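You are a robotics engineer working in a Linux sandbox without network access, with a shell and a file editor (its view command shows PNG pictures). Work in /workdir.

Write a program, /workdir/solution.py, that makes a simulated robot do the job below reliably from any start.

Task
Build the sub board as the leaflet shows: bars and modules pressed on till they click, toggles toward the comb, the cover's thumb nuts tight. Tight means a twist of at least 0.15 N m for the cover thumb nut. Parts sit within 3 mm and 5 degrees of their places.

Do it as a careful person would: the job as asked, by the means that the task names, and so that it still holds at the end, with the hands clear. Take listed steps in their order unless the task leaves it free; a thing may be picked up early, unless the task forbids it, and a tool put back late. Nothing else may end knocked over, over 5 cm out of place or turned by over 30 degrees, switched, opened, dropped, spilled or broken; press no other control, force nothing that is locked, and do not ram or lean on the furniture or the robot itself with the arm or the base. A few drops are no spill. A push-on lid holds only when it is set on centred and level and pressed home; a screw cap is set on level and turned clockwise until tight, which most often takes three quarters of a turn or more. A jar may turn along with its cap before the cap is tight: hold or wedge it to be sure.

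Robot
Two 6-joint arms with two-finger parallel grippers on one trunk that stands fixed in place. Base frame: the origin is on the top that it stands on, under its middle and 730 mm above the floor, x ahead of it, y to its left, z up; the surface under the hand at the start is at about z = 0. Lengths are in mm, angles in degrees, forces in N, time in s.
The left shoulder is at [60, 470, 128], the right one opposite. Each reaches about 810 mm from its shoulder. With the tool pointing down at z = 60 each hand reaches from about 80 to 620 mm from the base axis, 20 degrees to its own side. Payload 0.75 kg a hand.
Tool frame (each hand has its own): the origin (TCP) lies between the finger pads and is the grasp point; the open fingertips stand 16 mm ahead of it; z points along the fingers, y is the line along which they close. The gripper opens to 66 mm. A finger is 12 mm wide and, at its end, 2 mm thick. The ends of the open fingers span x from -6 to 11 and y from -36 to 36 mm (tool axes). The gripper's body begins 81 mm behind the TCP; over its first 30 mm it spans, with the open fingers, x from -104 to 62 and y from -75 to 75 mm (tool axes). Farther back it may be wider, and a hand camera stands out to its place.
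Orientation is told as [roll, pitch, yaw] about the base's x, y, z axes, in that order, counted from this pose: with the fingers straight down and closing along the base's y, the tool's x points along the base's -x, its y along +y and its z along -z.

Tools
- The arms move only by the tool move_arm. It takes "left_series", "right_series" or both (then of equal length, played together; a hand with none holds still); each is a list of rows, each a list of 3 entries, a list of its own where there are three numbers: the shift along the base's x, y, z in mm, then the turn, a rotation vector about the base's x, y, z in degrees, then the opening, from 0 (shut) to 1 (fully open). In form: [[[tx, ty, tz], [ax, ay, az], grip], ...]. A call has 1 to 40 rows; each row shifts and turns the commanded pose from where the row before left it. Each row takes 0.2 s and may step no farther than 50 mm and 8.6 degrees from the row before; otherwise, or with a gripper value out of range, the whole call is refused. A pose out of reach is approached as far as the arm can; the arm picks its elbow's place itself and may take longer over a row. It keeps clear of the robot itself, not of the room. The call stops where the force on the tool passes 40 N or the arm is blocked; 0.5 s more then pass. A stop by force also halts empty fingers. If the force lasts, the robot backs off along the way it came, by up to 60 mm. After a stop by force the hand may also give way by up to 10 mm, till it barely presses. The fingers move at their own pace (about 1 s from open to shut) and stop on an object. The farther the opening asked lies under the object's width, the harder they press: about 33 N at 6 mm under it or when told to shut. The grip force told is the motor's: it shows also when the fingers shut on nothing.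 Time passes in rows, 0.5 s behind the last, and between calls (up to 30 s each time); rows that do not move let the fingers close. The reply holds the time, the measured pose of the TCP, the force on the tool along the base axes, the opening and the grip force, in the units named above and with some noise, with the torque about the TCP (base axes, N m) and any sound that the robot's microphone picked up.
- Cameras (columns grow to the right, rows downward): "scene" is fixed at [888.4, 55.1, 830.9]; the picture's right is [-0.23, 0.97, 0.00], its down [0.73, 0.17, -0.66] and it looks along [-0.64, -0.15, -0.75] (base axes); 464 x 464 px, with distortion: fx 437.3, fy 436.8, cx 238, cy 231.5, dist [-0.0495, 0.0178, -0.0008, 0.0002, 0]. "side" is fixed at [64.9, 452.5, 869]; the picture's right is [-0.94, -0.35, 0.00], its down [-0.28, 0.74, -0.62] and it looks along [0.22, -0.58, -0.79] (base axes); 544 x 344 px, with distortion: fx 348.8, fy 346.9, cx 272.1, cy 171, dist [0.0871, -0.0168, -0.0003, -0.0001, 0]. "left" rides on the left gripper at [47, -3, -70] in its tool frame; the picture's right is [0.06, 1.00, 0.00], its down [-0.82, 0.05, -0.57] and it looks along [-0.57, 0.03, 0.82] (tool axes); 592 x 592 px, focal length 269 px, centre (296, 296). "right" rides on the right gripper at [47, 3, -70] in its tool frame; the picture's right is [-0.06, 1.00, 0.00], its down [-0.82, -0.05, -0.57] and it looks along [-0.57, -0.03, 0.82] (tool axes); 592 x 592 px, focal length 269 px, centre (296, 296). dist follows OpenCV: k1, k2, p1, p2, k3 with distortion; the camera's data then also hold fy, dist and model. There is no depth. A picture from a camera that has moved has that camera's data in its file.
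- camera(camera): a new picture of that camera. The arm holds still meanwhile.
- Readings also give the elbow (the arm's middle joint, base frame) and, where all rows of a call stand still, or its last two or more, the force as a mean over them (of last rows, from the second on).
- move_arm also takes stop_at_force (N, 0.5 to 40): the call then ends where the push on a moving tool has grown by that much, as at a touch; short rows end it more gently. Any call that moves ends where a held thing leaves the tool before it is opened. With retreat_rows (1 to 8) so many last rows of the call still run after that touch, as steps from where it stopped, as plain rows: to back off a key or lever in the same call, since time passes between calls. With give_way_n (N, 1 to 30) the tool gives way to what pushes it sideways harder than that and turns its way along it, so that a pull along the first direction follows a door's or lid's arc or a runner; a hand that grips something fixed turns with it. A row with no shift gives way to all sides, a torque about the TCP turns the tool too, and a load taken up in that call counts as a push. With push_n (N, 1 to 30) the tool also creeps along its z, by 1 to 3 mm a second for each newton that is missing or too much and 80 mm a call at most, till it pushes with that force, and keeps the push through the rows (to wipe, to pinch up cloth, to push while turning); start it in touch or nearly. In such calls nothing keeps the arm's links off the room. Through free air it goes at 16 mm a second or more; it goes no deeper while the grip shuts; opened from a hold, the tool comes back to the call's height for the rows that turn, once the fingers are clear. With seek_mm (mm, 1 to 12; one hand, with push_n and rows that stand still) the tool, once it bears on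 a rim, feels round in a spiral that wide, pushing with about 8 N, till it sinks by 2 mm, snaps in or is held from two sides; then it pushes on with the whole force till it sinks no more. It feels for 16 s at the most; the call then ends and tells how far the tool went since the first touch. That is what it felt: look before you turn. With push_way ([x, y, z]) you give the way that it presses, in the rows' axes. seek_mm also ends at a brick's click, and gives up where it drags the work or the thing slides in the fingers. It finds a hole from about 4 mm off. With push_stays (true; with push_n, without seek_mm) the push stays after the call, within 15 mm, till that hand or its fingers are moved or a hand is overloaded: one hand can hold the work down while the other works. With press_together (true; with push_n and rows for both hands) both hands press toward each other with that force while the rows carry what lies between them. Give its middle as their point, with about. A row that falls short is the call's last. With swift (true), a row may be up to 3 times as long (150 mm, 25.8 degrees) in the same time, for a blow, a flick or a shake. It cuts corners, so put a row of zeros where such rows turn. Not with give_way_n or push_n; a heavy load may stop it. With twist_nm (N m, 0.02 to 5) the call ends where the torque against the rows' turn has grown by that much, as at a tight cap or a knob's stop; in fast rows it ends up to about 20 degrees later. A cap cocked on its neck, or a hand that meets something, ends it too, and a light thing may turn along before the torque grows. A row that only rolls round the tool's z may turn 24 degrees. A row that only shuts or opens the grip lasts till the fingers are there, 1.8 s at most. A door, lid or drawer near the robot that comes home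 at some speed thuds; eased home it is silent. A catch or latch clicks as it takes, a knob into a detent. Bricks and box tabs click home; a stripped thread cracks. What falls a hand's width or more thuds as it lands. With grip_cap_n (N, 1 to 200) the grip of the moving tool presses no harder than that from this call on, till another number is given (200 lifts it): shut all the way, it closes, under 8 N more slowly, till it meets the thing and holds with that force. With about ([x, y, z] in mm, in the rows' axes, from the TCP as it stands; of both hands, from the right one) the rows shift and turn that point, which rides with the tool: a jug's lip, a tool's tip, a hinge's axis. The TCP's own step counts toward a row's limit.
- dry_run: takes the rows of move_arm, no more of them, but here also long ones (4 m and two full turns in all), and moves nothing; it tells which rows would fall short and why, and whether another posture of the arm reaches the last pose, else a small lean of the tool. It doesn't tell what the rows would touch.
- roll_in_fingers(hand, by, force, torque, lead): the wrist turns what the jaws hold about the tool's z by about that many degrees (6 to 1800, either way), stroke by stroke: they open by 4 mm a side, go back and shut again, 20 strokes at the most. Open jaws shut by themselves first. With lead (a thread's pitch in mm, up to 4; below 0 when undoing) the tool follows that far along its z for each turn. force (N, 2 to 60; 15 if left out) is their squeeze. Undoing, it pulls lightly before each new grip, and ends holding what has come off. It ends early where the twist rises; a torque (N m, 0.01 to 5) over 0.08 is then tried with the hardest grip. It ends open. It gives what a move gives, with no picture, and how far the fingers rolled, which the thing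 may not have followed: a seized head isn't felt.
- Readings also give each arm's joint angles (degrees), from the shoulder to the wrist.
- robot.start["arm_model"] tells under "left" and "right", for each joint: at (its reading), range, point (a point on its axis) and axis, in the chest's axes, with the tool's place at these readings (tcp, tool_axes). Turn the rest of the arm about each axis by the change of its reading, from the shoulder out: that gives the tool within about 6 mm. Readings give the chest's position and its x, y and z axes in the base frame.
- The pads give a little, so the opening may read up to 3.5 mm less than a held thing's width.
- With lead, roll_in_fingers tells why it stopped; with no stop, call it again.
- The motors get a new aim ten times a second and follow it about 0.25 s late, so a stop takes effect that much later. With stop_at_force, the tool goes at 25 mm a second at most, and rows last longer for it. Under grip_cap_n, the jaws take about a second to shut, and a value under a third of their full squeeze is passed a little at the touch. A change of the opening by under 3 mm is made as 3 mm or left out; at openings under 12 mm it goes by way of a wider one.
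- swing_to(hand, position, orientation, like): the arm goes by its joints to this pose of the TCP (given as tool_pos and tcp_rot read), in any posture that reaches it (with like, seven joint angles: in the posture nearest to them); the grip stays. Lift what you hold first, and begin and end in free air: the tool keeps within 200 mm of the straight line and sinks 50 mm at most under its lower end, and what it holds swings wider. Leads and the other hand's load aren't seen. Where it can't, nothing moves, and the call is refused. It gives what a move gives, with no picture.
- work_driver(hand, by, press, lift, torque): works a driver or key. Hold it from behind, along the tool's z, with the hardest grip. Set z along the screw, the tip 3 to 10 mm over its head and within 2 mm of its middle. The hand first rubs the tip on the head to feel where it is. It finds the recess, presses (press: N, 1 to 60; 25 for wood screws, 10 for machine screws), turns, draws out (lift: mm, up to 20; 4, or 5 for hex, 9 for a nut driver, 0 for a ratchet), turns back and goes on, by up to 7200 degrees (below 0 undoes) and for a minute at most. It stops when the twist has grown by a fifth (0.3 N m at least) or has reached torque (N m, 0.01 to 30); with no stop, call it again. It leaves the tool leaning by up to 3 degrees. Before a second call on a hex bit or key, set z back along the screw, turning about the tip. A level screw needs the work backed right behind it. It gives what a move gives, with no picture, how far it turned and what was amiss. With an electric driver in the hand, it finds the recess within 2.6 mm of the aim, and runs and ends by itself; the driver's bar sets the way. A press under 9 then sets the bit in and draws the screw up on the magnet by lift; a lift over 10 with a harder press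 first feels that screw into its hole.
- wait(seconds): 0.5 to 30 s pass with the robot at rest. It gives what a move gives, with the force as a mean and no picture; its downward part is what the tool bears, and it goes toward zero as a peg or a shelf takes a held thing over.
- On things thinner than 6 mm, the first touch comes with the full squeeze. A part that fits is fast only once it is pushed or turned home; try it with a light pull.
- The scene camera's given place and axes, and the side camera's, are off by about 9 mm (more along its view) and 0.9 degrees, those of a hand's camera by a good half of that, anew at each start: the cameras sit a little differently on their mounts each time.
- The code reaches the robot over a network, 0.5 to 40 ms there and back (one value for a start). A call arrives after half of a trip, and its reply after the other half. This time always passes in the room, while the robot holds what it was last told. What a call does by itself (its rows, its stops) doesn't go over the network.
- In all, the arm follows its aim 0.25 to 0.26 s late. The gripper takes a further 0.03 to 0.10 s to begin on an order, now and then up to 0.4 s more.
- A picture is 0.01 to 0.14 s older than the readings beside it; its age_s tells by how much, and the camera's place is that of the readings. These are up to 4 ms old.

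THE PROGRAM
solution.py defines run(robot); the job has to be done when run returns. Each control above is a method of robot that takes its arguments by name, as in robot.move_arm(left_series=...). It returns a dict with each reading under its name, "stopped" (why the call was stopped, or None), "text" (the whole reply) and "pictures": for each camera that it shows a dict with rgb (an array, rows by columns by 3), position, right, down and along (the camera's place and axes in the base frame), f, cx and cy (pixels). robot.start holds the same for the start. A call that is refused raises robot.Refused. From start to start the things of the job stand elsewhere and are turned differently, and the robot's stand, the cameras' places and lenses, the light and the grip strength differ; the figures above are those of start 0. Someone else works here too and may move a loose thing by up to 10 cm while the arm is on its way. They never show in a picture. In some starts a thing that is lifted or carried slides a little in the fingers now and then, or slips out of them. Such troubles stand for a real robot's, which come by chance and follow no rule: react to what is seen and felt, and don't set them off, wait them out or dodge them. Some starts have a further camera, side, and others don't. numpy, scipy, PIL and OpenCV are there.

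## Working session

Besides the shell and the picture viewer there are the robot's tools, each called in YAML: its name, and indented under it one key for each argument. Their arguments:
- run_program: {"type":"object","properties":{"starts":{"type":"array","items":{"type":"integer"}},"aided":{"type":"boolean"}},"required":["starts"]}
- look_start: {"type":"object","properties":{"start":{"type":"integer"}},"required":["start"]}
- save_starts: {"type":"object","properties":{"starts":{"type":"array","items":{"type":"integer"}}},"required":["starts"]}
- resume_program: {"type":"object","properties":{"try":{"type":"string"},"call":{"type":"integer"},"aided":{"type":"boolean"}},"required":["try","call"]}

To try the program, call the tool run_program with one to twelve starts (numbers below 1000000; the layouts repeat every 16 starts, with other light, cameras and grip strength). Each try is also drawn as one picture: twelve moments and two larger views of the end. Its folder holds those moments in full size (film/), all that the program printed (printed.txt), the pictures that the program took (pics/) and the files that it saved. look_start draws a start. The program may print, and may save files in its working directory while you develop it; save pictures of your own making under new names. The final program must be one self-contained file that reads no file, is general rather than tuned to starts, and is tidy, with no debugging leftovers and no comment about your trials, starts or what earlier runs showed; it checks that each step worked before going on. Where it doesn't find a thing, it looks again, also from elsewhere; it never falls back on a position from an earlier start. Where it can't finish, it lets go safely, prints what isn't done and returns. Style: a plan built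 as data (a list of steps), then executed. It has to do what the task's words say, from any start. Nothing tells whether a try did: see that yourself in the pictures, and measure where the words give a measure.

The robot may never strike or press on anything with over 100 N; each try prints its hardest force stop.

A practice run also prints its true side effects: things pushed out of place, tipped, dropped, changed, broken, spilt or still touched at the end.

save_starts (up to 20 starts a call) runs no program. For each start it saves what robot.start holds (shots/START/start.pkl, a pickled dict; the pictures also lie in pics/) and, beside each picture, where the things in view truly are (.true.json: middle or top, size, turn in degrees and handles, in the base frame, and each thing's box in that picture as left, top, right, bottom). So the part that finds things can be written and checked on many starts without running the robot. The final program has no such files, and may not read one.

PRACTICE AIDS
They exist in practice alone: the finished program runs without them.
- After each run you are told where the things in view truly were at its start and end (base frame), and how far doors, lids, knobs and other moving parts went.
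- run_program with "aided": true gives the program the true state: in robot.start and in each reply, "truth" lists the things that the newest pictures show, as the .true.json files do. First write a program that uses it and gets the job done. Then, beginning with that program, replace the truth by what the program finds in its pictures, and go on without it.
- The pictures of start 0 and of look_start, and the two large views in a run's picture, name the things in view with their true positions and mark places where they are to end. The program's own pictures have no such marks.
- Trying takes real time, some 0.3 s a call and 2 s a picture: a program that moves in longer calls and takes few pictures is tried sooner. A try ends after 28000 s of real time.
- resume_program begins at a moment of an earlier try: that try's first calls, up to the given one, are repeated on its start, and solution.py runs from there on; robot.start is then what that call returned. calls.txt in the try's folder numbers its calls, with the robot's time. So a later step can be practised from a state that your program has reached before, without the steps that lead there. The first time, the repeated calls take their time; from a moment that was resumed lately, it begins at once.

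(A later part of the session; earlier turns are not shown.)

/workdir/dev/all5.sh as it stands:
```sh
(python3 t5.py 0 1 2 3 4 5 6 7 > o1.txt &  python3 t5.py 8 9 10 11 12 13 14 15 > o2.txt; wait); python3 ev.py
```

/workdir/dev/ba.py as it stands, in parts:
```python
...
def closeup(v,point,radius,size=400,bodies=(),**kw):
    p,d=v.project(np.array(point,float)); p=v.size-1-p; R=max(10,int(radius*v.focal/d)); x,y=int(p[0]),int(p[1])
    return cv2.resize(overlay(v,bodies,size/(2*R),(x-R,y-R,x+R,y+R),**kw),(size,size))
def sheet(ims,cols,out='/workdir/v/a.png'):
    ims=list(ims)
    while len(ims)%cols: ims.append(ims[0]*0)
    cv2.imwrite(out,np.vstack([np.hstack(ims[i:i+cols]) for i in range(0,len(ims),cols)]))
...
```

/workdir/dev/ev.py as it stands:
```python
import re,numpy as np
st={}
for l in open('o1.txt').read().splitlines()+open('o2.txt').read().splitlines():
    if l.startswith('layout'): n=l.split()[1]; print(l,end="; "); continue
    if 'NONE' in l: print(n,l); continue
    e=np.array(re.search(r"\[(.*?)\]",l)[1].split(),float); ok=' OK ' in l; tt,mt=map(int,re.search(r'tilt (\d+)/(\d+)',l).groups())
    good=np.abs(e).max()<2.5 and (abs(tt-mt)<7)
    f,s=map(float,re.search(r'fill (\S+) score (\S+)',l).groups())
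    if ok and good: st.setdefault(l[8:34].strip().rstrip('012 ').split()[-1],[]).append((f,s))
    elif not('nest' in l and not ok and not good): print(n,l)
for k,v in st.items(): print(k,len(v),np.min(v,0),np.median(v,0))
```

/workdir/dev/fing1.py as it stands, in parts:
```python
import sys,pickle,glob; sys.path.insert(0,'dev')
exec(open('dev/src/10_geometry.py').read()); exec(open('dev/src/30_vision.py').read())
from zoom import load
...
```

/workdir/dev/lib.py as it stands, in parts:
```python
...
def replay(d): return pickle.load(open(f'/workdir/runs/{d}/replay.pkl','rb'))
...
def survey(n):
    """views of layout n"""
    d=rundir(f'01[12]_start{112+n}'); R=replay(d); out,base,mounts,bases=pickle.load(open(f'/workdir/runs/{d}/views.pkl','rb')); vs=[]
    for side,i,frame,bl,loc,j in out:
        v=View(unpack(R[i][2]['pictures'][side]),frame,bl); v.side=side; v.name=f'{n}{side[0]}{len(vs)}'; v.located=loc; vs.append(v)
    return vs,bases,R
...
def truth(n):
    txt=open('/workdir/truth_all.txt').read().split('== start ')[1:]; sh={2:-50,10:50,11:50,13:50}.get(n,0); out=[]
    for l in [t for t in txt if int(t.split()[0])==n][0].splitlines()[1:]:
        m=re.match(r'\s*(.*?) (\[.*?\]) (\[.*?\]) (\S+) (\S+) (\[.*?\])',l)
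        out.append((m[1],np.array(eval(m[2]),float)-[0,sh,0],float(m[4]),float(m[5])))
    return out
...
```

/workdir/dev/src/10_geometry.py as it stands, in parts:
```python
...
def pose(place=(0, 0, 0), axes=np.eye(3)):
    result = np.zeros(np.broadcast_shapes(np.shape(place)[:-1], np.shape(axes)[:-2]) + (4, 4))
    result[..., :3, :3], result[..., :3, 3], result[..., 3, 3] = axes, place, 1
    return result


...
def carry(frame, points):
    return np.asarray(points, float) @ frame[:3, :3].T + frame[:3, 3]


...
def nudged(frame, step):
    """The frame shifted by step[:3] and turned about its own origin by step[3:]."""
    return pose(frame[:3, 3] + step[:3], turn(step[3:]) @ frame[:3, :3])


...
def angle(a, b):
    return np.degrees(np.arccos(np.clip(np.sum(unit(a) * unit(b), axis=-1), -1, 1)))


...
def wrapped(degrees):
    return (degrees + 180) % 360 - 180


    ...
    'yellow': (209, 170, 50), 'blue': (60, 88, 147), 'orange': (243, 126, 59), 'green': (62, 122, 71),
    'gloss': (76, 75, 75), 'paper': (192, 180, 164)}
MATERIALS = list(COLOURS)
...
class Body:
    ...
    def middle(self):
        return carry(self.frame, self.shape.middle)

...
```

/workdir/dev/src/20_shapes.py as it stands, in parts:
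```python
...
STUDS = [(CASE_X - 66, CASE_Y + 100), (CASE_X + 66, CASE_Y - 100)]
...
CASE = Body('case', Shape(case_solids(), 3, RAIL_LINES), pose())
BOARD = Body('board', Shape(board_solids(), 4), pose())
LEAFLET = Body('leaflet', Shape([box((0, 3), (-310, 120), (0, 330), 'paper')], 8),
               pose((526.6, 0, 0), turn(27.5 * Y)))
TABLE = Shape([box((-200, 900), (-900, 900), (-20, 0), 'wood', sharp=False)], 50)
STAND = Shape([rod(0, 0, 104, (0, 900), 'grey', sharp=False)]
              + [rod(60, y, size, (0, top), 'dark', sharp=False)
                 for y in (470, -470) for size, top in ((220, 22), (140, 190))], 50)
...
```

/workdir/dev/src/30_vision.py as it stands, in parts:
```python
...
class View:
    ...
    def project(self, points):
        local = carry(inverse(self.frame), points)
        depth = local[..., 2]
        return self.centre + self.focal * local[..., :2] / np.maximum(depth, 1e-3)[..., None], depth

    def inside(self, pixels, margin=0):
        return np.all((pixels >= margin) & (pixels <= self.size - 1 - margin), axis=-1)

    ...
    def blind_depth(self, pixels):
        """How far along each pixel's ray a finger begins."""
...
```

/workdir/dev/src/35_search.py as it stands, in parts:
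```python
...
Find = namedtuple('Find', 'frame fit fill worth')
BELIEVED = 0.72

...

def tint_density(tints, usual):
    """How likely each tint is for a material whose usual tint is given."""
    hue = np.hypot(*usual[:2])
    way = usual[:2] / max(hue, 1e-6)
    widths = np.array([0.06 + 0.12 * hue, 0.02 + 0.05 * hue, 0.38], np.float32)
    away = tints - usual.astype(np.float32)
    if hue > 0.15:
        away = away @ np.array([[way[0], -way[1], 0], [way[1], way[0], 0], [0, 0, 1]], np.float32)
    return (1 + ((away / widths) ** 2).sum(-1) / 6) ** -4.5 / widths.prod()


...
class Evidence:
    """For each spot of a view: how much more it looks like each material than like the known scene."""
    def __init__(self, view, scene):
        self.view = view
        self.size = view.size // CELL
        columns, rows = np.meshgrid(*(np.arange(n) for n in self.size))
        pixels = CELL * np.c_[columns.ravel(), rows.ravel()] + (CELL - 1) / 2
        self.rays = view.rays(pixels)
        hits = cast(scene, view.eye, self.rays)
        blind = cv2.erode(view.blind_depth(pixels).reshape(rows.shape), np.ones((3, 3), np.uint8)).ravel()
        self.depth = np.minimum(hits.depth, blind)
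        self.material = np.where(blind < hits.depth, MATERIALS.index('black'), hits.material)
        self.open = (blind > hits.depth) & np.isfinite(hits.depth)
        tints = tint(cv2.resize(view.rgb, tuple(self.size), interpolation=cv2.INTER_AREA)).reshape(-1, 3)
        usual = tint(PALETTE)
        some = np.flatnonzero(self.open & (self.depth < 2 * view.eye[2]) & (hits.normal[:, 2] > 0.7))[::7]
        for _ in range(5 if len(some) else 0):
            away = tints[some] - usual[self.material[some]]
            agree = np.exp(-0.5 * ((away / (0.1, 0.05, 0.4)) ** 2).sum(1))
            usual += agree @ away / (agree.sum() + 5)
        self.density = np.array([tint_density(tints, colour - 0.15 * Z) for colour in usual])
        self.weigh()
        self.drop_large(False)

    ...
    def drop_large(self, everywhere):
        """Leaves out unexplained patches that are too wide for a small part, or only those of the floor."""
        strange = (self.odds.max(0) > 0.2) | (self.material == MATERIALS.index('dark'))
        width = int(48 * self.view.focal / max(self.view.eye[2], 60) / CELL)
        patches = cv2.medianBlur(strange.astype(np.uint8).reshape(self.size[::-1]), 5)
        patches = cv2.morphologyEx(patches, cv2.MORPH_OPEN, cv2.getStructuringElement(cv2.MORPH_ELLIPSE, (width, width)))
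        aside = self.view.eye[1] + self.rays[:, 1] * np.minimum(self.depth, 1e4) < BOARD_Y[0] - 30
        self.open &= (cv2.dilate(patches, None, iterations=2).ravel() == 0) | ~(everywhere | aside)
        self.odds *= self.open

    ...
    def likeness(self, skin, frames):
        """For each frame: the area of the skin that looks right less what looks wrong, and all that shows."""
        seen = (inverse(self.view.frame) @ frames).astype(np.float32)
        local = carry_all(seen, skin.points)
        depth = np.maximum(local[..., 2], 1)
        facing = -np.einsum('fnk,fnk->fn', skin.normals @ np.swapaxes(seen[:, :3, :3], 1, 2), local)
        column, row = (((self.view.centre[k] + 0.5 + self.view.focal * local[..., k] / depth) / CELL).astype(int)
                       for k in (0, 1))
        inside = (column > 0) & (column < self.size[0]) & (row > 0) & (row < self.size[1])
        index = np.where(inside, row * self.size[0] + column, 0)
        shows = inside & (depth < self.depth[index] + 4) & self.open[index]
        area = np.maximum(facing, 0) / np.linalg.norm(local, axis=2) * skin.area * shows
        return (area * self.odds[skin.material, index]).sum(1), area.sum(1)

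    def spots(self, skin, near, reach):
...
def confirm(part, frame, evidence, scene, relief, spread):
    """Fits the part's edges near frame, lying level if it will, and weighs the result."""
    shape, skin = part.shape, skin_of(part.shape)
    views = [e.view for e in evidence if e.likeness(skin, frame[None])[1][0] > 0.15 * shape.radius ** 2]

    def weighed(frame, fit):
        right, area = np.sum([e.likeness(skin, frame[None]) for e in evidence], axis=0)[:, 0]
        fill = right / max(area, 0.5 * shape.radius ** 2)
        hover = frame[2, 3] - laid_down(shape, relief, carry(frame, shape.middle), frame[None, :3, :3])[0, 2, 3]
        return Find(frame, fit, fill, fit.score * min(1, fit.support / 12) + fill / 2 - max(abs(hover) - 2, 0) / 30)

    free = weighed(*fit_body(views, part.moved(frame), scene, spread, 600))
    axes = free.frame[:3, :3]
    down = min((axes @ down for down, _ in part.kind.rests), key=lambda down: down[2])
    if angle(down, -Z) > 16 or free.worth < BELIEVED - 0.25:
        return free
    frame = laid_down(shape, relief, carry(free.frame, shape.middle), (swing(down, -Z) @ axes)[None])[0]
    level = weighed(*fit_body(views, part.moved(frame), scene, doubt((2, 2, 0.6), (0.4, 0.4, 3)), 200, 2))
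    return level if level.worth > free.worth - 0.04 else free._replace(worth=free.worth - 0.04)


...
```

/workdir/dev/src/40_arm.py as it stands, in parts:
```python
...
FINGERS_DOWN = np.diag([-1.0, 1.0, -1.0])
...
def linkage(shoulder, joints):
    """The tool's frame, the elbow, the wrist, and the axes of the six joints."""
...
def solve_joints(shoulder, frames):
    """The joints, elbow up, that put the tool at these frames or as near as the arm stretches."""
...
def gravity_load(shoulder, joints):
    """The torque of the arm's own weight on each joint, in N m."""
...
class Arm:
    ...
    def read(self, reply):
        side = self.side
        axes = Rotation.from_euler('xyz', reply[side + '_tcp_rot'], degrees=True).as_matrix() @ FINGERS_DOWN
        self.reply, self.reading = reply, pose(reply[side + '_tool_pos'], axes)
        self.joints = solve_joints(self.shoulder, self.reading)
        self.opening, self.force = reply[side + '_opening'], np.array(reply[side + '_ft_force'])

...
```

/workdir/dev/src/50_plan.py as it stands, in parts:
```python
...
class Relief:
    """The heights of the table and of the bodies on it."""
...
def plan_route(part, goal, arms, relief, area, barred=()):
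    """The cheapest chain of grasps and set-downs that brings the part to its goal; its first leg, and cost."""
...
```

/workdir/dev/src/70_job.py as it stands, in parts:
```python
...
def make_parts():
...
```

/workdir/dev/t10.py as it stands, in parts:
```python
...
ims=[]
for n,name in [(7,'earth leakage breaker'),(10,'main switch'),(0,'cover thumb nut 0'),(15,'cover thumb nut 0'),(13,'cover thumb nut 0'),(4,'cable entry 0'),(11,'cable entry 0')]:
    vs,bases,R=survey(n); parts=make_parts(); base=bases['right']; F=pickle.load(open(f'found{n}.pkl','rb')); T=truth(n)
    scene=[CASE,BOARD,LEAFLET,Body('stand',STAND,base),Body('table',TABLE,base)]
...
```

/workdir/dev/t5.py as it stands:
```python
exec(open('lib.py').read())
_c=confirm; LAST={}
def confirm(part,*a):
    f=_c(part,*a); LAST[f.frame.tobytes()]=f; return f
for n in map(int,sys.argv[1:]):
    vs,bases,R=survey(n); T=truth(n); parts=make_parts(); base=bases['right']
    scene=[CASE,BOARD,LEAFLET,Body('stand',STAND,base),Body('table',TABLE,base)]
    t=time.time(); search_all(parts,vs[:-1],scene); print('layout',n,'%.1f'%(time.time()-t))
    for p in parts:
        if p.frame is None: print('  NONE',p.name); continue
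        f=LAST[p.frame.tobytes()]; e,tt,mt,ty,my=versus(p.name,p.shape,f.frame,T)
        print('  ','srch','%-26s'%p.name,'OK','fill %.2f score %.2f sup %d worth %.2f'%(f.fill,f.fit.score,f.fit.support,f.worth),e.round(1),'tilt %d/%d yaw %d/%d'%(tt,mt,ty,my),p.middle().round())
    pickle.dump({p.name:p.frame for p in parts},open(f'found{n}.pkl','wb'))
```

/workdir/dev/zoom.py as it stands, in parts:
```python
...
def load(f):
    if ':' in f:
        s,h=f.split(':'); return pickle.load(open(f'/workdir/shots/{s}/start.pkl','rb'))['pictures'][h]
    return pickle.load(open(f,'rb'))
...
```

```bash
cd /workdir/dev; cat > t11.py <<'E'
exec(open('lib.py').read())
ims=[]
for n,name in [(3,'cover thumb nut 0'),(15,'cover thumb nut 0'),(13,'cover thumb nut 0'),(4,'cable entry 0'),(4,'cover thumb nut 0'),(11,'cover thumb nut 0')]:
    vs,bases,R=survey(n); parts=make_parts(); base=bases['right']; F=pickle.load(open(f'found{n}.pkl','rb')); T=truth(n)
    scene=[CASE,BOARD,LEAFLET,Body('stand',STAND,base),Body('table',TABLE,base)]
    me=[p for p in parts if p.name==name][0]
    for p in parts:
        if F[p.name] is not None and p is not me and (p.shape.radius>30 or me.shape.radius<30): p.frame=F[p.name]; scene.append(p)
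    ev=[Evidence(v,scene) for v in vs[:-1]]
    [e.drop_large(True) for e in ev]
    ts=[t for t in T if t[0] in name and all(np.linalg.norm(t[1]-p.middle())>8 for p in scene[5:])]
    if not ts: print(n,'found already'); continue
    c=ts[0][1]; print(n,'truth',ts)
    ee=sorted([e for e in ev if e.view.inside(e.view.project(c)[0],5)],key=lambda e:e.view.project(c)[1]+1000*np.isfinite(e.view.blind_depth(e.view.project(c)[0][None]))[0])
    m=MATERIALS.index(me.shape.solids[0].material)
    for e in (ee*2)[:2]:
        v=e.view; ims.append(closeup(v,c,40,180,[],gamma=1))
        o=e.odds[m].reshape(e.size[::-1]); im=np.stack([np.clip(-o,0,1)*255,np.clip(o,0,1)*255,(~e.open).reshape(o.shape)*120],-1)
        keep=v.rgb; v.rgb=cv2.resize(im.astype(np.float32),None,fx=2,fy=2,interpolation=0); ims.append(closeup(v,c,40,180,[],gamma=1)); v.rgb=keep
        p=v.project(c)[0].astype(int); print('   ',v.name,v.rgb[p[1]-2:p[1]+3,p[0]-2:p[0]+3].mean((0,1)))
sheet(ims,8)
E
python3 t11.py
```

```text
3 truth [('cover thumb nut', array([ 130., -340.,    9.]), 16.0, 0.0)]
    3r6 [46.84 44.84 43.84]
    3r7 [35.2  32.88 31.64]
15 truth [('cover thumb nut', array([ 203., -530.,   12.]), -6.0, 87.0)]
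    15r6 [59.2  56.68 56.56]
    15r7 [23.76 20.88 19.  ]
13 truth [('cover thumb nut', array([ 283., -254.,   24.]), 175.0, 0.0)]
    13r3 [55.96 54.6  51.28]
    13r6 [67.96 65.04 60.88]
4 truth [('cable entry', array([ 126., -358.,   12.]), 158.0, 0.0)]
    4r6 [80.2  77.72 77.16]
    4r7 [78.64 76.8  77.44]
4 found already
11 truth [('cover thumb nut', array([ 261., -255.,   24.]), -28.0, 0.0)]
    11r3 [61.56 58.64 55.84]
    11r6 [54.68 51.32 49.36]
```

View /workdir/v/a.png

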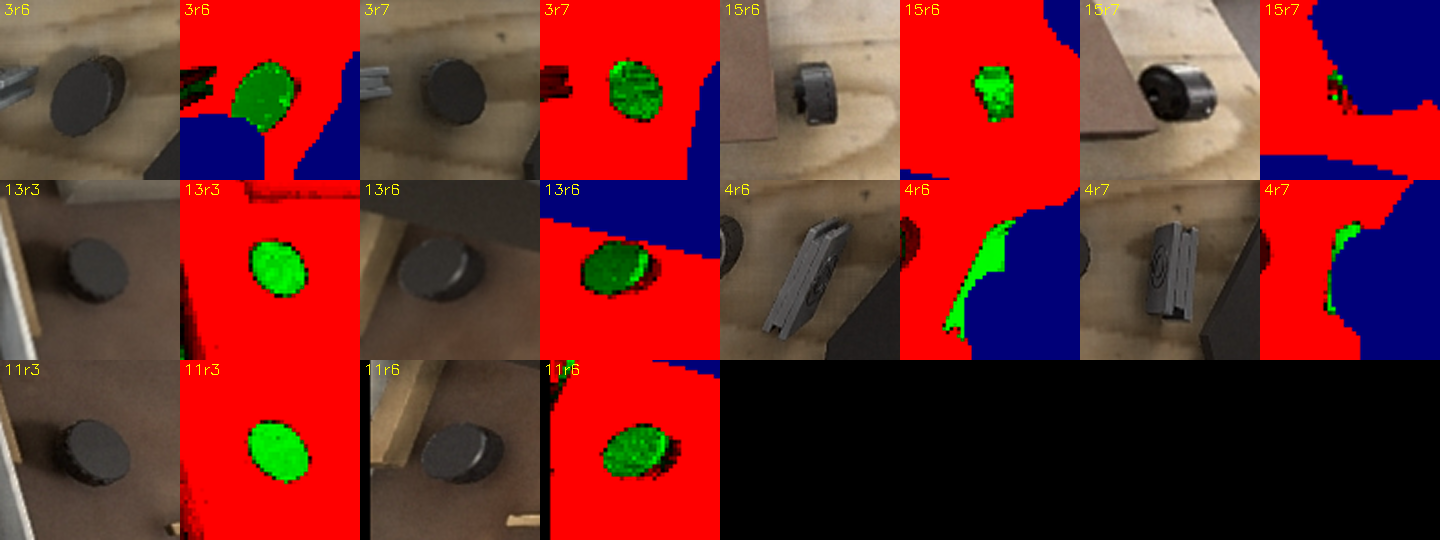

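```bash
cd /workdir/dev; python3 - <<'E'
p='src/10_geometry.py'; s=open(p).read()
s=s.replace("'gloss': (76, 75, 75)","'gloss': (57, 55, 53)")
open(p,'w').write(s)
p='src/35_search.py'; s=open(p).read()
s=s.replace('''def tint_density(tints, usual):
    """How likely each tint is for a material whose usual tint is given."""''','''def tint_density(tints, usual, glossy):
    """How likely each tint is for a material whose usual tint is given."""''')
s=s.replace("0.02 + 0.05 * hue, 0.38], np.float32)","0.02 + 0.05 * hue, 0.6 if glossy else 0.38], np.float32)")
s=s.replace("np.array([tint_density(tints, colour - 0.15 * Z) for colour in usual])","np.array([tint_density(tints, colour - 0.15 * Z, name == 'gloss')\n                                 for name, colour in zip(MATERIALS, usual)])")
s=s.replace("strange = (self.odds.max(0) > 0.2) | (self.material == MATERIALS.index('dark'))","strange = (self.odds[NEUTRAL].max(0) > 0.2) | (self.material == MATERIALS.index('dark'))")
s=s.replace("BELIEVED = 0.72","NEUTRAL = [MATERIALS.index(name) for name in ('white', 'case', 'grey', 'steel', 'black', 'gloss', 'dark')]\nBELIEVED = 0.72")
s=s.replace("""* skin.area * shows
""","""* skin.area * shows
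        area *= 0.35 + 0.65 * np.maximum(frames[:, 2, :3].astype(np.float32) @ skin.normals.T, 0)
""")
s=s.replace("fill = right / max(area, 0.5 * shape.radius ** 2)","fill = right / max(area, 0.35 * shape.radius ** 2)").replace("[1][0] > 0.15 * shape.radius ** 2]","[1][0] > 0.1 * shape.radius ** 2]")
open(p,'w').write(s)
p='ev.py'; s=open(p).read()
s=s.replace("good=np.abs(e).max()<2.5 and (abs(tt-mt)<7)","good=np.abs(e).max()<3.3 and (abs(tt-mt)<7)\n    if 'nut' in l and np.abs(e).max()>30: print(n,'other nut',l[37:80],l[l.index('tilt'):]); continue")
open(p,'w').write(s)
E
time bash all5.sh | cut -c1-200
```

```text
layout 0 32.0; 0 other nut  fill 0.49 score 0.68 sup 46 worth 0.89 [-3 tilt 180/2 yaw 144/165 [ 190. -379.   22.]
layout 1 30.3; 1    srch cable entry 0              OK fill 0.80 score 0.51 sup 36 worth 0.87 [3.1 0.1 1.2] tilt 0/14 yaw -89/91 [ 135. -197.   13.]
1 other nut  fill 0.49 score 0.72 sup 21 worth 0.96 [   tilt 0/0 yaw 48/151 [ 257. -435.   23.]
layout 2 29.8; 2 other nut  fill 0.61 score 0.69 sup 21 worth 1.00 [ 1 tilt 0/0 yaw 1/-153 [ 273. -475.   23.]
layout 3 28.9; 3 other nut  fill 0.61 score 0.53 sup 41 worth 0.83 [ 1 tilt 0/0 yaw 16/42 [ 289. -452.   23.]
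layout 4 33.4; 4 other nut  fill 0.46 score 0.62 sup 40 worth 0.80 [ 1 tilt 0/2 yaw 89/146 [ 286. -428.   21.]
layout 5 43.3; 5 other nut  fill 0.62 score 0.75 sup 22 worth 1.05 [   tilt 0/0 yaw 176/-4 [ 267. -426.   23.]
layout 6 38.3; 6 other nut  fill 0.51 score 0.62 sup 38 worth 0.88 [   tilt 0/0 yaw 4/126 [ 288. -447.   23.]
layout 7 36.3; 7   NONE cable entry 0
7 other nut  fill 0.53 score 0.66 sup 31 worth 0.92 [   tilt 7/0 yaw 92/-65 [ 277. -434.   23.]
layout 8 30.4; 8 other nut  fill 0.57 score 0.79 sup 22 worth 1.07 [ 1 tilt 0/0 yaw -148/36 [ 259. -440.   23.]
layout 9 33.6; 9    srch cable entry 1              OK fill 0.88 score 0.83 sup 16 worth 1.27 [1.5 2.  1. ] tilt 0/17 yaw -34/-36 [ 266. -447.   28.]
9 other nut  fill 0.44 score 0.83 sup 36 worth 1.05 [   tilt 7/0 yaw 127/-165 [ 225. -502.   23.]
layout 10 34.0; 10 other nut  fill 0.68 score 0.47 sup 46 worth 0.76 [   tilt 0/5 yaw 10/-118 [ 171. -390.    9.]
layout 11 36.3; 11    srch cable entry 0              OK fill 0.86 score 0.60 sup 54 worth 0.98 [ 0.8 -1.2 -4. ] tilt 90/90 yaw -104/76 [ 162. -345.    2.]
11   NONE cover thumb nut 0
11 other nut  fill 0.37 score 0.64 sup 34 worth 0.77 [ - tilt 0/0 yaw -28/1 [ 229. -401.   21.]
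layout 12 31.6; 12    srch cable entry 1              OK fill 0.96 score 0.91 sup 31 worth 1.35 [1.8 0.9 1.3] tilt 0/14 yaw -67/113 [ 240. -402.   28.]
12 other nut  fill 0.61 score 0.51 sup 45 worth 0.81 [ 2 tilt 0/0 yaw -73/-118 [ 171. -412.    8.]
layout 13 33.6; 13 other nut  fill 0.48 score 0.61 sup 49 worth 0.85 [-1 tilt 0/0 yaw 175/-46 [ 136. -405.    9.]
layout 14 34.2; 14 other nut  fill 0.48 score 0.73 sup 35 worth 0.97 [   tilt 0/0 yaw 12/51 [ 234. -480.   23.]
layout 15 40.3; 15   NONE cover thumb nut 0
15 other nut  fill 0.28 score 0.82 sup 23 worth 0.96 [ 7 tilt 87/0 yaw -6/-76 [ 274. -393.   23.]
switch 16 [0.42 0.63] [0.485 0.775]
breaker 96 [0.23 0.63] [0.49 0.8 ]
module 16 [0.59 0.74] [0.68 0.79]
cover 16 [0.82 0.6 ] [0.85 0.72]
bar 32 [0.14 0.65] [0.67 0.73]
busbar 16 [0.54 0.72] [0.635 0.795]
entry 43 [0.62 0.43] [0.79 0.66]
nut 14 [0.42 0.55] [0.505 0.645]
real	4m35.452s
user	9m4.473s
sys	0m2.498s
```

```bash
cd /workdir/dev; cat e5.py; grep -h -i "push\|stopp" ../runs/00[78]_start3/printed.txt | cut -c1-600 | head; ls ../runs/008_start3; head -5 ../runs/012_start124/calls.txt; python3 - <<'E'
exec(open('lib.py').read())
R=replay('012_start124'); print(R[2][2]['text']); print(R[2][2].keys())
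E
```

```text
def run(robot):
    x=X(robot); h='right'
    x.goto('left',[300,330,260],rpy(0,0,0))
    x.call('swing_to',hand=h,position=[300,-113,170],orientation=[0,0,60]); x.show(h,'swing')
    x.cmd[h]=(np.array([300,-113,170.]),rpy(0,0,60))
    q0=ik(h,*x.cmd[h]); q=q0.copy(); out=[]
    def go(q,n=1,tag=''):
        p,R=fk(h,q); x.goto(h,p,R,n=n); qr=ik(h,*x.pose(h)); out.append((tag,q.copy(),qr,x.last[h+'_ft_force'],x.last[h+'_wrist_torque']))
    for j in range(6):
        for s in [1]*6+[-1]*12+[1]*8:
            q[j]+=.3*s; go(q,1,j)
    for n in (1,4,12):
        for s in [1,1,1,-1,-1,-1,-1,-1,1,1,1,1]:
            q+=1.0*s; go(q,n,10+n)
    for k in range(8): go(q,1,30)
    pickle.dump(out,open('hyst.pkl','wb'))
    x.save()
touch t 126.0 [139.2, -151.9, 19.7] [-0.1, -0.6, -0.2] F [-0.8, -3.4, -0.8] op 0.0 25.7 stopped in row 9 (right hand): the force on the tool changed by as much as was asked; the commanded pose now lies on the row's line, as far along as the tool got ["stopped in row 9 (right hand): the force on the tool changed by as much as was asked; the commanded pose now lies on the row's line, as far along as the tool got"]
touch t 133.2 [139.2, -150.0, 19.7] [0.6, -0.8, 0.0] F [0.1, 0.2, 1.9] op 0.0 25.9 stopped in row 5 (right hand): the force on the tool changed by as much as was asked; the commanded pose now lies on the row's line, as far along as the tool got ["stopped in row 5 (right hand): the force on the tool changed by as much as was asked; the commanded pose now lies on the row's line, as far along as the tool got"]
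push t 141.4 [140.0, -147.1, 19.5] [1.3, -0.9, 0.3] F [-0.8, -5.5, 15.5] op 0.0 25.3 None []
calls.txt
film
film.png
hyst.pkl
log.pkl
pics
printed.txt
solution.py
1 5.7 s move_arm
2 7.4 s move_arm
3 7.5 s camera
4 7.6 s camera
5 10.0 s move_arm
time: 7.4
left_tool_pos: [254.6, 62.3, 204.7]
left_tcp_rot: [3.2, 4.4, -29.9]
left_ft_force: [5.0, -11.3, 3.7]
left_wrist_torque: [0.1, 0.12, -0.02]
left_opening: 65.9
left_grasp_force: 0.1
left_joint angles: [64.5, 22.8, 0.0, 62.9, -0.1, 99.7, 34.5]
left_elbow: [134.1, 315.1, 380.9]
right_tool_pos: [298.7, -475.0, 258.9]
right_tcp_rot: [-0.2, 0.2, 0.1]
right_ft_force: [5.2, -0.3, 1.7]
right_wrist_torque: [0.02, -0.17, -0.03]
right_opening: 65.9
right_grasp_force: 0.0
right_joint angles: [-1.1, -22.3, 0.0, 106.5, -0.2, 96.1, -1.2]
right_elbow: [0.9, -469.1, 428.1]
left joints allow a turn about the tool's z of: [210.0, -140.0]
chest position: [0.1, -0.1, 128.1]
chest axes: [[1.0, 0.0, 0.0], [0.0, 1.0, 0.0], [0.0, 0.0, 1.0]]
dict_keys(['stopped', 'text', 'time', 'left_tool_pos', 'left_tcp_rot', 'left_ft_force', 'left_wrist_torque', 'left_opening', 'left_grasp_force', 'left_joint angles', 'left_elbow', 'right_tool_pos', 'right_tcp_rot', 'right_ft_force', 'right_wrist_torque', 'right_opening', 'right_grasp_force', 'right_joint angles', 'right_elbow', "left joints allow a turn about the tool's z of", 'chest position', 'chest axes', 'truth', 'pictures'])
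```

```bash
cd /workdir/dev; cat > k3.py <<'E'
exec(open('lib.py').read())
def jac(S,q):
    T,e,w,ax=linkage(S,q); p=T[:3,3]
    return np.array([np.r_[np.cross(a,p-o)/1000,a] for o,a in zip([S,S,e,w,w,w],ax)])
allr=[]
for d in ['011_start112','011_start113','011_start114','012_start120','012_start121','012_start125']:
    R=replay(d)
    for side in ('left','right'):
        S=np.array([60,470 if side=='left' else -470,127.9])
        def rd(r): return pose(r[side+'_tool_pos'],Rotation.from_euler('xyz',r[side+'_tcp_rot'],degrees=True).as_matrix()@FINGERS_DOWN)
        cmd=None; rows=[]
        cmd=rd(R[0][2]); print(d,side,R[0][2][side+'_ft_force'],cmd[:3,3],end=' ')
        for name,kw,r in R[1:]:
            if name!='move_arm' or side+'_series' not in kw: continue
            for t,a,g in kw[side+'_series']: cmd=nudged(cmd,np.r_[t,a])
            q=solve_joints(S,rd(r)); qc=solve_joints(S,cmd); w=np.r_[r[side+'_ft_force'],r[side+'_wrist_torque']]
            rows.append(np.c_[wrapped(qc-q),jac(S,q)@w,gravity_load(S,q)])
        rows=np.array(rows); print(len(rows)); allr.append(rows)
for j in range(6):
    # common slope, per-run bias
    A=[];b=[]
    for k,rows in enumerate(allr):
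        for r in rows:
            a=np.zeros(2+len(allr)); a[0]=r[j,1]; a[1]=r[j,2]; a[2+k]=1; A.append(a); b.append(r[j,0])
    A=np.array(A); b=np.array(b); x=np.linalg.lstsq(A,b,rcond=None)[0]; print(j,x,'res',(A@x-b).std(),'of',b.std(),'tau',A[:,0].std())
E
python3 k3.py
```

```text
011_start112 left [-0.5, -0.1, 0.5] [395.2 469.7 202.9] 7
011_start112 right [0.4, 0.8, -0.3] [ 307.6 -283.5  341. ] 10
011_start113 left [-0.2, -2.3, 0.8] [287.9   9.7 226.9] 7
011_start113 right [0.0, 0.0, 0.2] [ 313.4 -276.   266.2] 10
011_start114 left [-0.2, 1.0, 0.5] [397.3 470.4 308.1] 7
011_start114 right [-0.5, 0.2, -0.5] [ 274.8 -315.4  314. ] 10
012_start120 left [3.2, -4.3, 2.6] [350.2  37.2 226.7] 4
012_start120 right [-0.3, 0.3, 0.1] [ 306.4 -285.7  310.9] 7
012_start121 left [-1.7, 0.5, -0.7] [347.   63.1 227. ] 4
012_start121 right [-0.6, -0.3, 0.6] [ 314.  -276.7  334.6] 7
012_start125 left [-0.2, -0.6, 0.4] [345.8  68.  226.7] 4
012_start125 right [0.3, 0.6, 0.2] [ 407.6 -287.7  229.4] 6
0 [ 0.27  0.    0.19  0.13 -0.53 -0.12  0.46  0.04 -0.31  0.07 -0.14  0.09 -0.57 -0.07] res 0.2879088756033485 of 0.3944443603837534 tau 0.20163496044420048
1 [ 0.54  0.   -0.5  -0.12 -0.28 -0.27 -0.13 -0.2  -0.   -0.26 -0.04 -0.15 -0.37 -0.12] res 0.41479394276337656 of 0.4956748846993646 tau 0.48547909103646775
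2 [-0.23 -1.19  5.31  4.88  4.83  5.09  4.81  4.85  5.37  4.61  5.15  4.67  5.69  5.15] res 0.38105589932026684 of 0.7609162422600485 tau 2.347955289907536
3 [-1.01  6.33 -0.47 -0.27  0.89 -0.   -0.19 -0.26  1.03 -0.77  0.64 -0.34  0.73  0.04] res 0.2649401623374537 of 0.5122944701126158 tau 0.14266880244363986
4 [ 0.    1.05 -0.04 -0.21 -0.57 -0.37 -0.24 -0.15 -0.74  0.1  -0.4  -0.05 -0.78 -0.35] res 0.28670438697224154 of 0.37675061080421474 tau 1.6304839441604164
5 [ -0.22 -11.8    0.12   0.09  -0.42  -0.18   0.47  -0.02  -0.46   0.12  -0.06   0.12  -0.48   0.03] res 0.3098056639622481 of 0.4080409225425919 tau 0.025313567442197378
```

```bash
cd /workdir/dev; cat > k4.py <<'E'
exec(open('lib.py').read())
def jac(S,q):
    T,e,w,ax=linkage(S,q); p=T[:3,3]
    return np.array([np.r_[np.cross(a,p-o)/1000,a] for o,a in zip([S,S,e,w,w,w],ax)])
H=pickle.load(open('../runs/008_start3/hyst.pkl','rb')); S=np.array([60,-470,127.9])
print(H[0])
rows=np.array([np.c_[qc-q,jac(S,q)@np.r_[F,M]] for tag,qc,q,F,M in H])
for j in range(6):
    A=np.c_[rows[:,j,1],np.ones(len(rows))]; b=rows[:,j,0]; x=np.linalg.lstsq(A,b,rcond=None)[0]; print(j,x,'res',(A@x-b).std(),'of',b.std(),'tau',A[:,0].std(),A[:,0].mean())
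for j in (1,2): print(np.c_[[h[1][j] for h in H],rows[:,j]][26*j:26*j+26].T)
E
python3 k4.py
```

```text
(0, array([56.39, 14.28, 82.26, -0.  , 83.47, -3.91]), array([56.3 , 14.62, 83.16,  0.01, 83.53, -3.8 ]), [-4.8, -6.5, -1.8], [-0.17, 0.15, -0.01])
0 [-0.01 -0.05] res 0.09598072034923696 of 0.09602352343028255 tau 0.2005934912542279 -0.002288799999999992
1 [-0.39 -0.74] res 0.28510588910445567 of 0.4199395903784204 tau 0.7896804578677942 -0.06620834951302935
2 [-0.13 -0.38] res 0.19490919054658534 of 0.24749970886321382 tau 1.1978534402606553 0.02925354151809808
3 [-0.18  0.03] res 0.1199772012775155 of 0.12155096533957369 tau 0.10990744122579714 0.018765593826671843
4 [-0.07  0.02] res 0.17889690625582422 of 0.18525001025847818 tau 0.6916815605363771 0.03924382746289695
5 [-1.1 -0. ] res 0.13718220400871325 of 0.1397107060740065 tau 0.024061545091065565 0.0020013851797357307
[[14.58 14.88 15.18 15.48 15.78 16.08 15.78 15.48 15.18 14.88 14.58 14.28 13.98 13.68 13.38 13.08 12.78 12.48 12.78 13.08 13.38 13.68 13.98 14.28 14.58 14.88]
 [-0.31 -0.31 -0.18 -0.11 -0.3  -0.19 -0.51 -0.79 -1.1  -1.43 -1.76 -1.65 -1.93 -1.85 -1.74 -2.06 -1.76 -1.78 -1.49 -1.14 -0.8  -0.53 -0.4  -0.21 -0.18 -0.05]
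 [-0.83 -0.28 -0.74 -0.67 -0.53 -0.65  0.41  0.35  0.49  0.35  1.24  0.1   1.07  0.63  0.25  1.68  0.82  0.74  0.41  0.35 -0.05 -0.53  0.19 -0.67 -0.53 -0.48]]
[[82.56 82.86 83.16 83.46 83.76 84.06 83.76 83.46 83.16 82.86 82.56 82.26 81.96 81.66 81.36 81.06 80.76 80.46 80.76 81.06 81.36 81.66 81.96 82.26 82.56 82.86]
 [-0.2  -0.29 -0.11 -0.23 -0.24 -0.32 -0.64 -0.9  -0.81 -0.57 -0.75 -0.7  -0.58 -0.84 -0.89 -0.87 -0.7  -1.05 -0.65 -0.47 -0.12 -0.17 -0.15 -0.04  0.11 -0.15]
 [ 1.2  -1.95 -1.64 -1.86 -1.59 -1.88  1.18  1.03  2.52  2.42  2.76  2.4   1.83  1.85  2.36  2.77  2.92  2.35  0.57 -0.13 -1.76 -1.94 -1.77 -1.78 -1.62 -2.11]]
```

```bash
cd /workdir/dev; python3 - <<'E'
exec(open('lib.py').read())
R=replay('012_start124')
for i in (0,2,3): print(i,R[i][0],str(R[i][2].get('truth'))[:700])
E
cat > t12.py <<'E'
exec(open('lib.py').read())
class Fake: pass
for n in map(int,sys.argv[1:]):
    vs,bases,R=survey(n); F=pickle.load(open(f'found{n}.pkl','rb')); parts=make_parts()
    rb=Fake(); rb.start=R[0][2]; arms=[Arm(rb,s,bases[s]) for s in ('left','right')]
    for p in parts: p.frame=F[p.name]
    G={}
    k=0
    for p,(nm,poles,*_) in zip(parts,MODULES): G[p.name]=pose((288,-93+(5-k-poles/2)*18,21)); k+=poles
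    G['sub board cover']=pose((288,-93,47)); G['earth bar']=pose((348,-50,18.9)); G['neutral bar']=pose((348,-136,18.9)); G['comb busbar']=pose((253.5,-111,61))
    for k in range(3): G[f'cable entry {k}']=pose((376.6,-93+55*(1-k),23.6))
    for k in range(2): G[f'cover thumb nut {k}']=pose((*STUDS[k],90))
    order=[p for key in ('entry','earth bar','neutral bar','switch','breaker','blank','comb','board cover','nut') for p in parts if key in p.name]
    print('layout',n)
    for p in order:
        if p.frame is None: print('  unseen',p.name); continue
        out=[]; t=time.time()
        for _ in range(6):
            rel=Relief([CASE,BOARD,LEAFLET,Body('stand',STAND,bases['right'])]+[q for q in parts if q is not p and q.frame is not None])
            leg,cost=plan_route(p,G[p.name],arms,rel,((100,500),(-500,320)))
            if leg is None: out.append('NO ROUTE at %s tilt %d'%(p.middle().round(),angle(p.frame[:3,2],Z))); break
            tg,final=leg.target; a=p.frame@leg.grasp; b=tg@leg.grasp
            out.append('%s p%d %d>%d %s c%.0f'%(leg.arm.side[0],leg.pinch,angle(a[:3,2],-Z),angle(b[:3,2],-Z),'GOAL' if final else carry(tg,p.shape.middle).round().astype(int),cost))
            p.frame=tg
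            if final: break
        p.frame=G[p.name]
        print('  %-18s %.1fs'%(p.name[:18],time.time()-t),' | '.join(out))
E
python3 t12.py 0 1
```

```text
0 start [{'name': 'comb busbar', 'centre': [412.0, -69.0, 22.0], 'size': [104.0, 25.0, 23.0], 'yaw': 91.0, 'tilt': 23, 'foot_top_z': [7.0, 38.0]}, {'name': 'cable entry', 'centre': [220.0, -248.0, 27.0], 'size': [36.0, 11.0, 23.0], 'yaw': -127.0, 'tilt': 0, 'foot_top_z': [15.0, 38.0]}, {'name': 'cable entry', 'centre': [286.0, -383.0, 27.0], 'size': [36.0, 11.0, 23.0], 'yaw': -29.0, 'tilt': 0, 'foot_top_z': [15.0, 38.0]}, {'name': 'cable entry', 'centre': [238.0, -403.0, 27.0], 'size': [36.0, 11.0, 23.0], 'yaw': -67.0, 'tilt': 0, 'foot_top_z': [15.0, 38.0]}, {'name': 'sub board cover', 'centre': [463.0, -438.0, 40.0], 'size': [235.0, 180.0, 55.0], 'yaw': -168.0, 'tilt': 5, 'foot_top_z': [0.0, 80.0]}
2 move_arm [{'name': 'comb busbar', 'centre': [412.0, -69.0, 22.0], 'size': [104.0, 25.0, 23.0], 'yaw': 91.0, 'tilt': 23, 'foot_top_z': [7.0, 38.0]}, {'name': 'cable entry', 'centre': [220.0, -248.0, 27.0], 'size': [36.0, 11.0, 23.0], 'yaw': -127.0, 'tilt': 0, 'foot_top_z': [15.0, 38.0]}, {'name': 'cable entry', 'centre': [286.0, -383.0, 27.0], 'size': [36.0, 11.0, 23.0], 'yaw': -29.0, 'tilt': 0, 'foot_top_z': [15.0, 38.0]}, {'name': 'cable entry', 'centre': [238.0, -403.0, 27.0], 'size': [36.0, 11.0, 23.0], 'yaw': -67.0, 'tilt': 0, 'foot_top_z': [15.0, 38.0]}, {'name': 'sub board cover', 'centre': [463.0, -438.0, 40.0], 'size': [235.0, 180.0, 55.0], 'yaw': -168.0, 'tilt': 5, 'foot_top_z': [0.0, 80.0]}
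3 camera [{'name': 'comb busbar', 'centre': [412.0, -69.0, 22.0], 'size': [104.0, 25.0, 23.0], 'yaw': 91.0, 'tilt': 23, 'foot_top_z': [7.0, 38.0]}, {'name': 'cable entry', 'centre': [220.0, -248.0, 27.0], 'size': [36.0, 11.0, 23.0], 'yaw': -127.0, 'tilt': 0, 'foot_top_z': [15.0, 38.0]}, {'name': 'cable entry', 'centre': [286.0, -383.0, 27.0], 'size': [36.0, 11.0, 23.0], 'yaw': -29.0, 'tilt': 0, 'foot_top_z': [15.0, 38.0]}, {'name': 'cable entry', 'centre': [238.0, -403.0, 27.0], 'size': [36.0, 11.0, 23.0], 'yaw': -67.0, 'tilt': 0, 'foot_top_z': [15.0, 38.0]}, {'name': 'sub board cover', 'centre': [463.0, -438.0, 40.0], 'size': [235.0, 180.0, 55.0], 'yaw': -168.0, 'tilt': 5, 'foot_top_z': [0.0, 80.0]}
layout 0
  cable entry 0      0.8s r p0 0>0 GOAL c11
  cable entry 1      0.1s r p0 1>0 GOAL c11
  cable entry 2      0.1s r p0 0>0 GOAL c11
  earth bar          5.0s r p1 14>14 [ 100 -180    7] c60 | r p1 45>44 [ 100 -260   35] c46 | r p0 59>29 [ 100 -260   13] c29 | r p0 0>0 GOAL c13
  neutral bar        4.2s r p1 14>14 [ 100 -260    7] c63 | r p1 29>60 [ 100 -260   35] c46 | r p0 44>45 [ 100 -180   13] c28 | r p0 0>0 GOAL c14
  main switch        0.6s NO ROUTE at [484. 183.  33.] tilt 90
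  earth leakage brea 0.1s l p0 15>14 GOAL c18
  twenty five amp br 0.1s l p0 15>14 GOAL c19
  first twenty amp b 0.1s r p0 14>14 GOAL c15
  second twenty amp  0.6s l p0 44>45 [ 100 -190   39] c26 | r p0 0>0 GOAL c10
  ten amp breaker    0.5s l p0 44>45 [ 100 -190   39] c25 | r p0 0>0 GOAL c10
  six amp breaker    0.5s l p0 0>0 [120  70  40] c23 | r p0 0>0 GOAL c11
  blank module       1.9s r p0 30>29 [ 100 -270   36] c24 | r p0 0>0 GOAL c10
  comb busbar        0.1s r p0 0>0 GOAL c11
  sub board cover    0.1s r p0 0>0 GOAL c11
  cover thumb nut 0  0.2s r p0 2>0 GOAL c11
  cover thumb nut 1  2.7s r p1 30>60 [ 430 -480   28] c42 | r p0 44>45 [ 350 -480   23] c25 | r p0 0>0 GOAL c10
layout 1
  cable entry 0      0.6s r p0 14>0 GOAL c16
  cable entry 1      0.1s r p0 0>0 GOAL c11
  cable entry 2      0.1s r p0 2>0 GOAL c11
  earth bar          0.1s r p0 0>0 GOAL c14
  neutral bar        3.1s r p1 30>60 [ 100 -260   35] c47 | r p0 44>45 [ 100 -180   13] c28 | r p0 0>0 GOAL c14
  main switch        1.4s l p0 0>0 [110 290  18] c36 | l p0 44>45 [ 100 -190   39] c24 | r p0 0>0 GOAL c10
  earth leakage brea 0.1s l p0 15>14 GOAL c18
  twenty five amp br 0.1s l p0 15>14 GOAL c19
  first twenty amp b 0.1s r p0 14>14 GOAL c15
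  second twenty amp  0.9s l p0 44>45 [ 100 -190   39] c26 | r p0 0>0 GOAL c10
  ten amp breaker    0.6s l p0 44>45 [ 100 -190   39] c25 | r p0 0>0 GOAL c10
  six amp breaker    0.5s l p0 0>0 [100  90  40] c24 | r p0 0>0 GOAL c14
  blank module       1.0s r p0 29>29 [ 100 -190   36] c24 | r p0 0>0 GOAL c10
  comb busbar        0.0s r p0 3>0 GOAL c11
  sub board cover    0.1s r p0 0>0 GOAL c11
  cover thumb nut 0  0.1s r p0 0>0 GOAL c10
  cover thumb nut 1  0.1s r p0 0>0 GOAL c10
```

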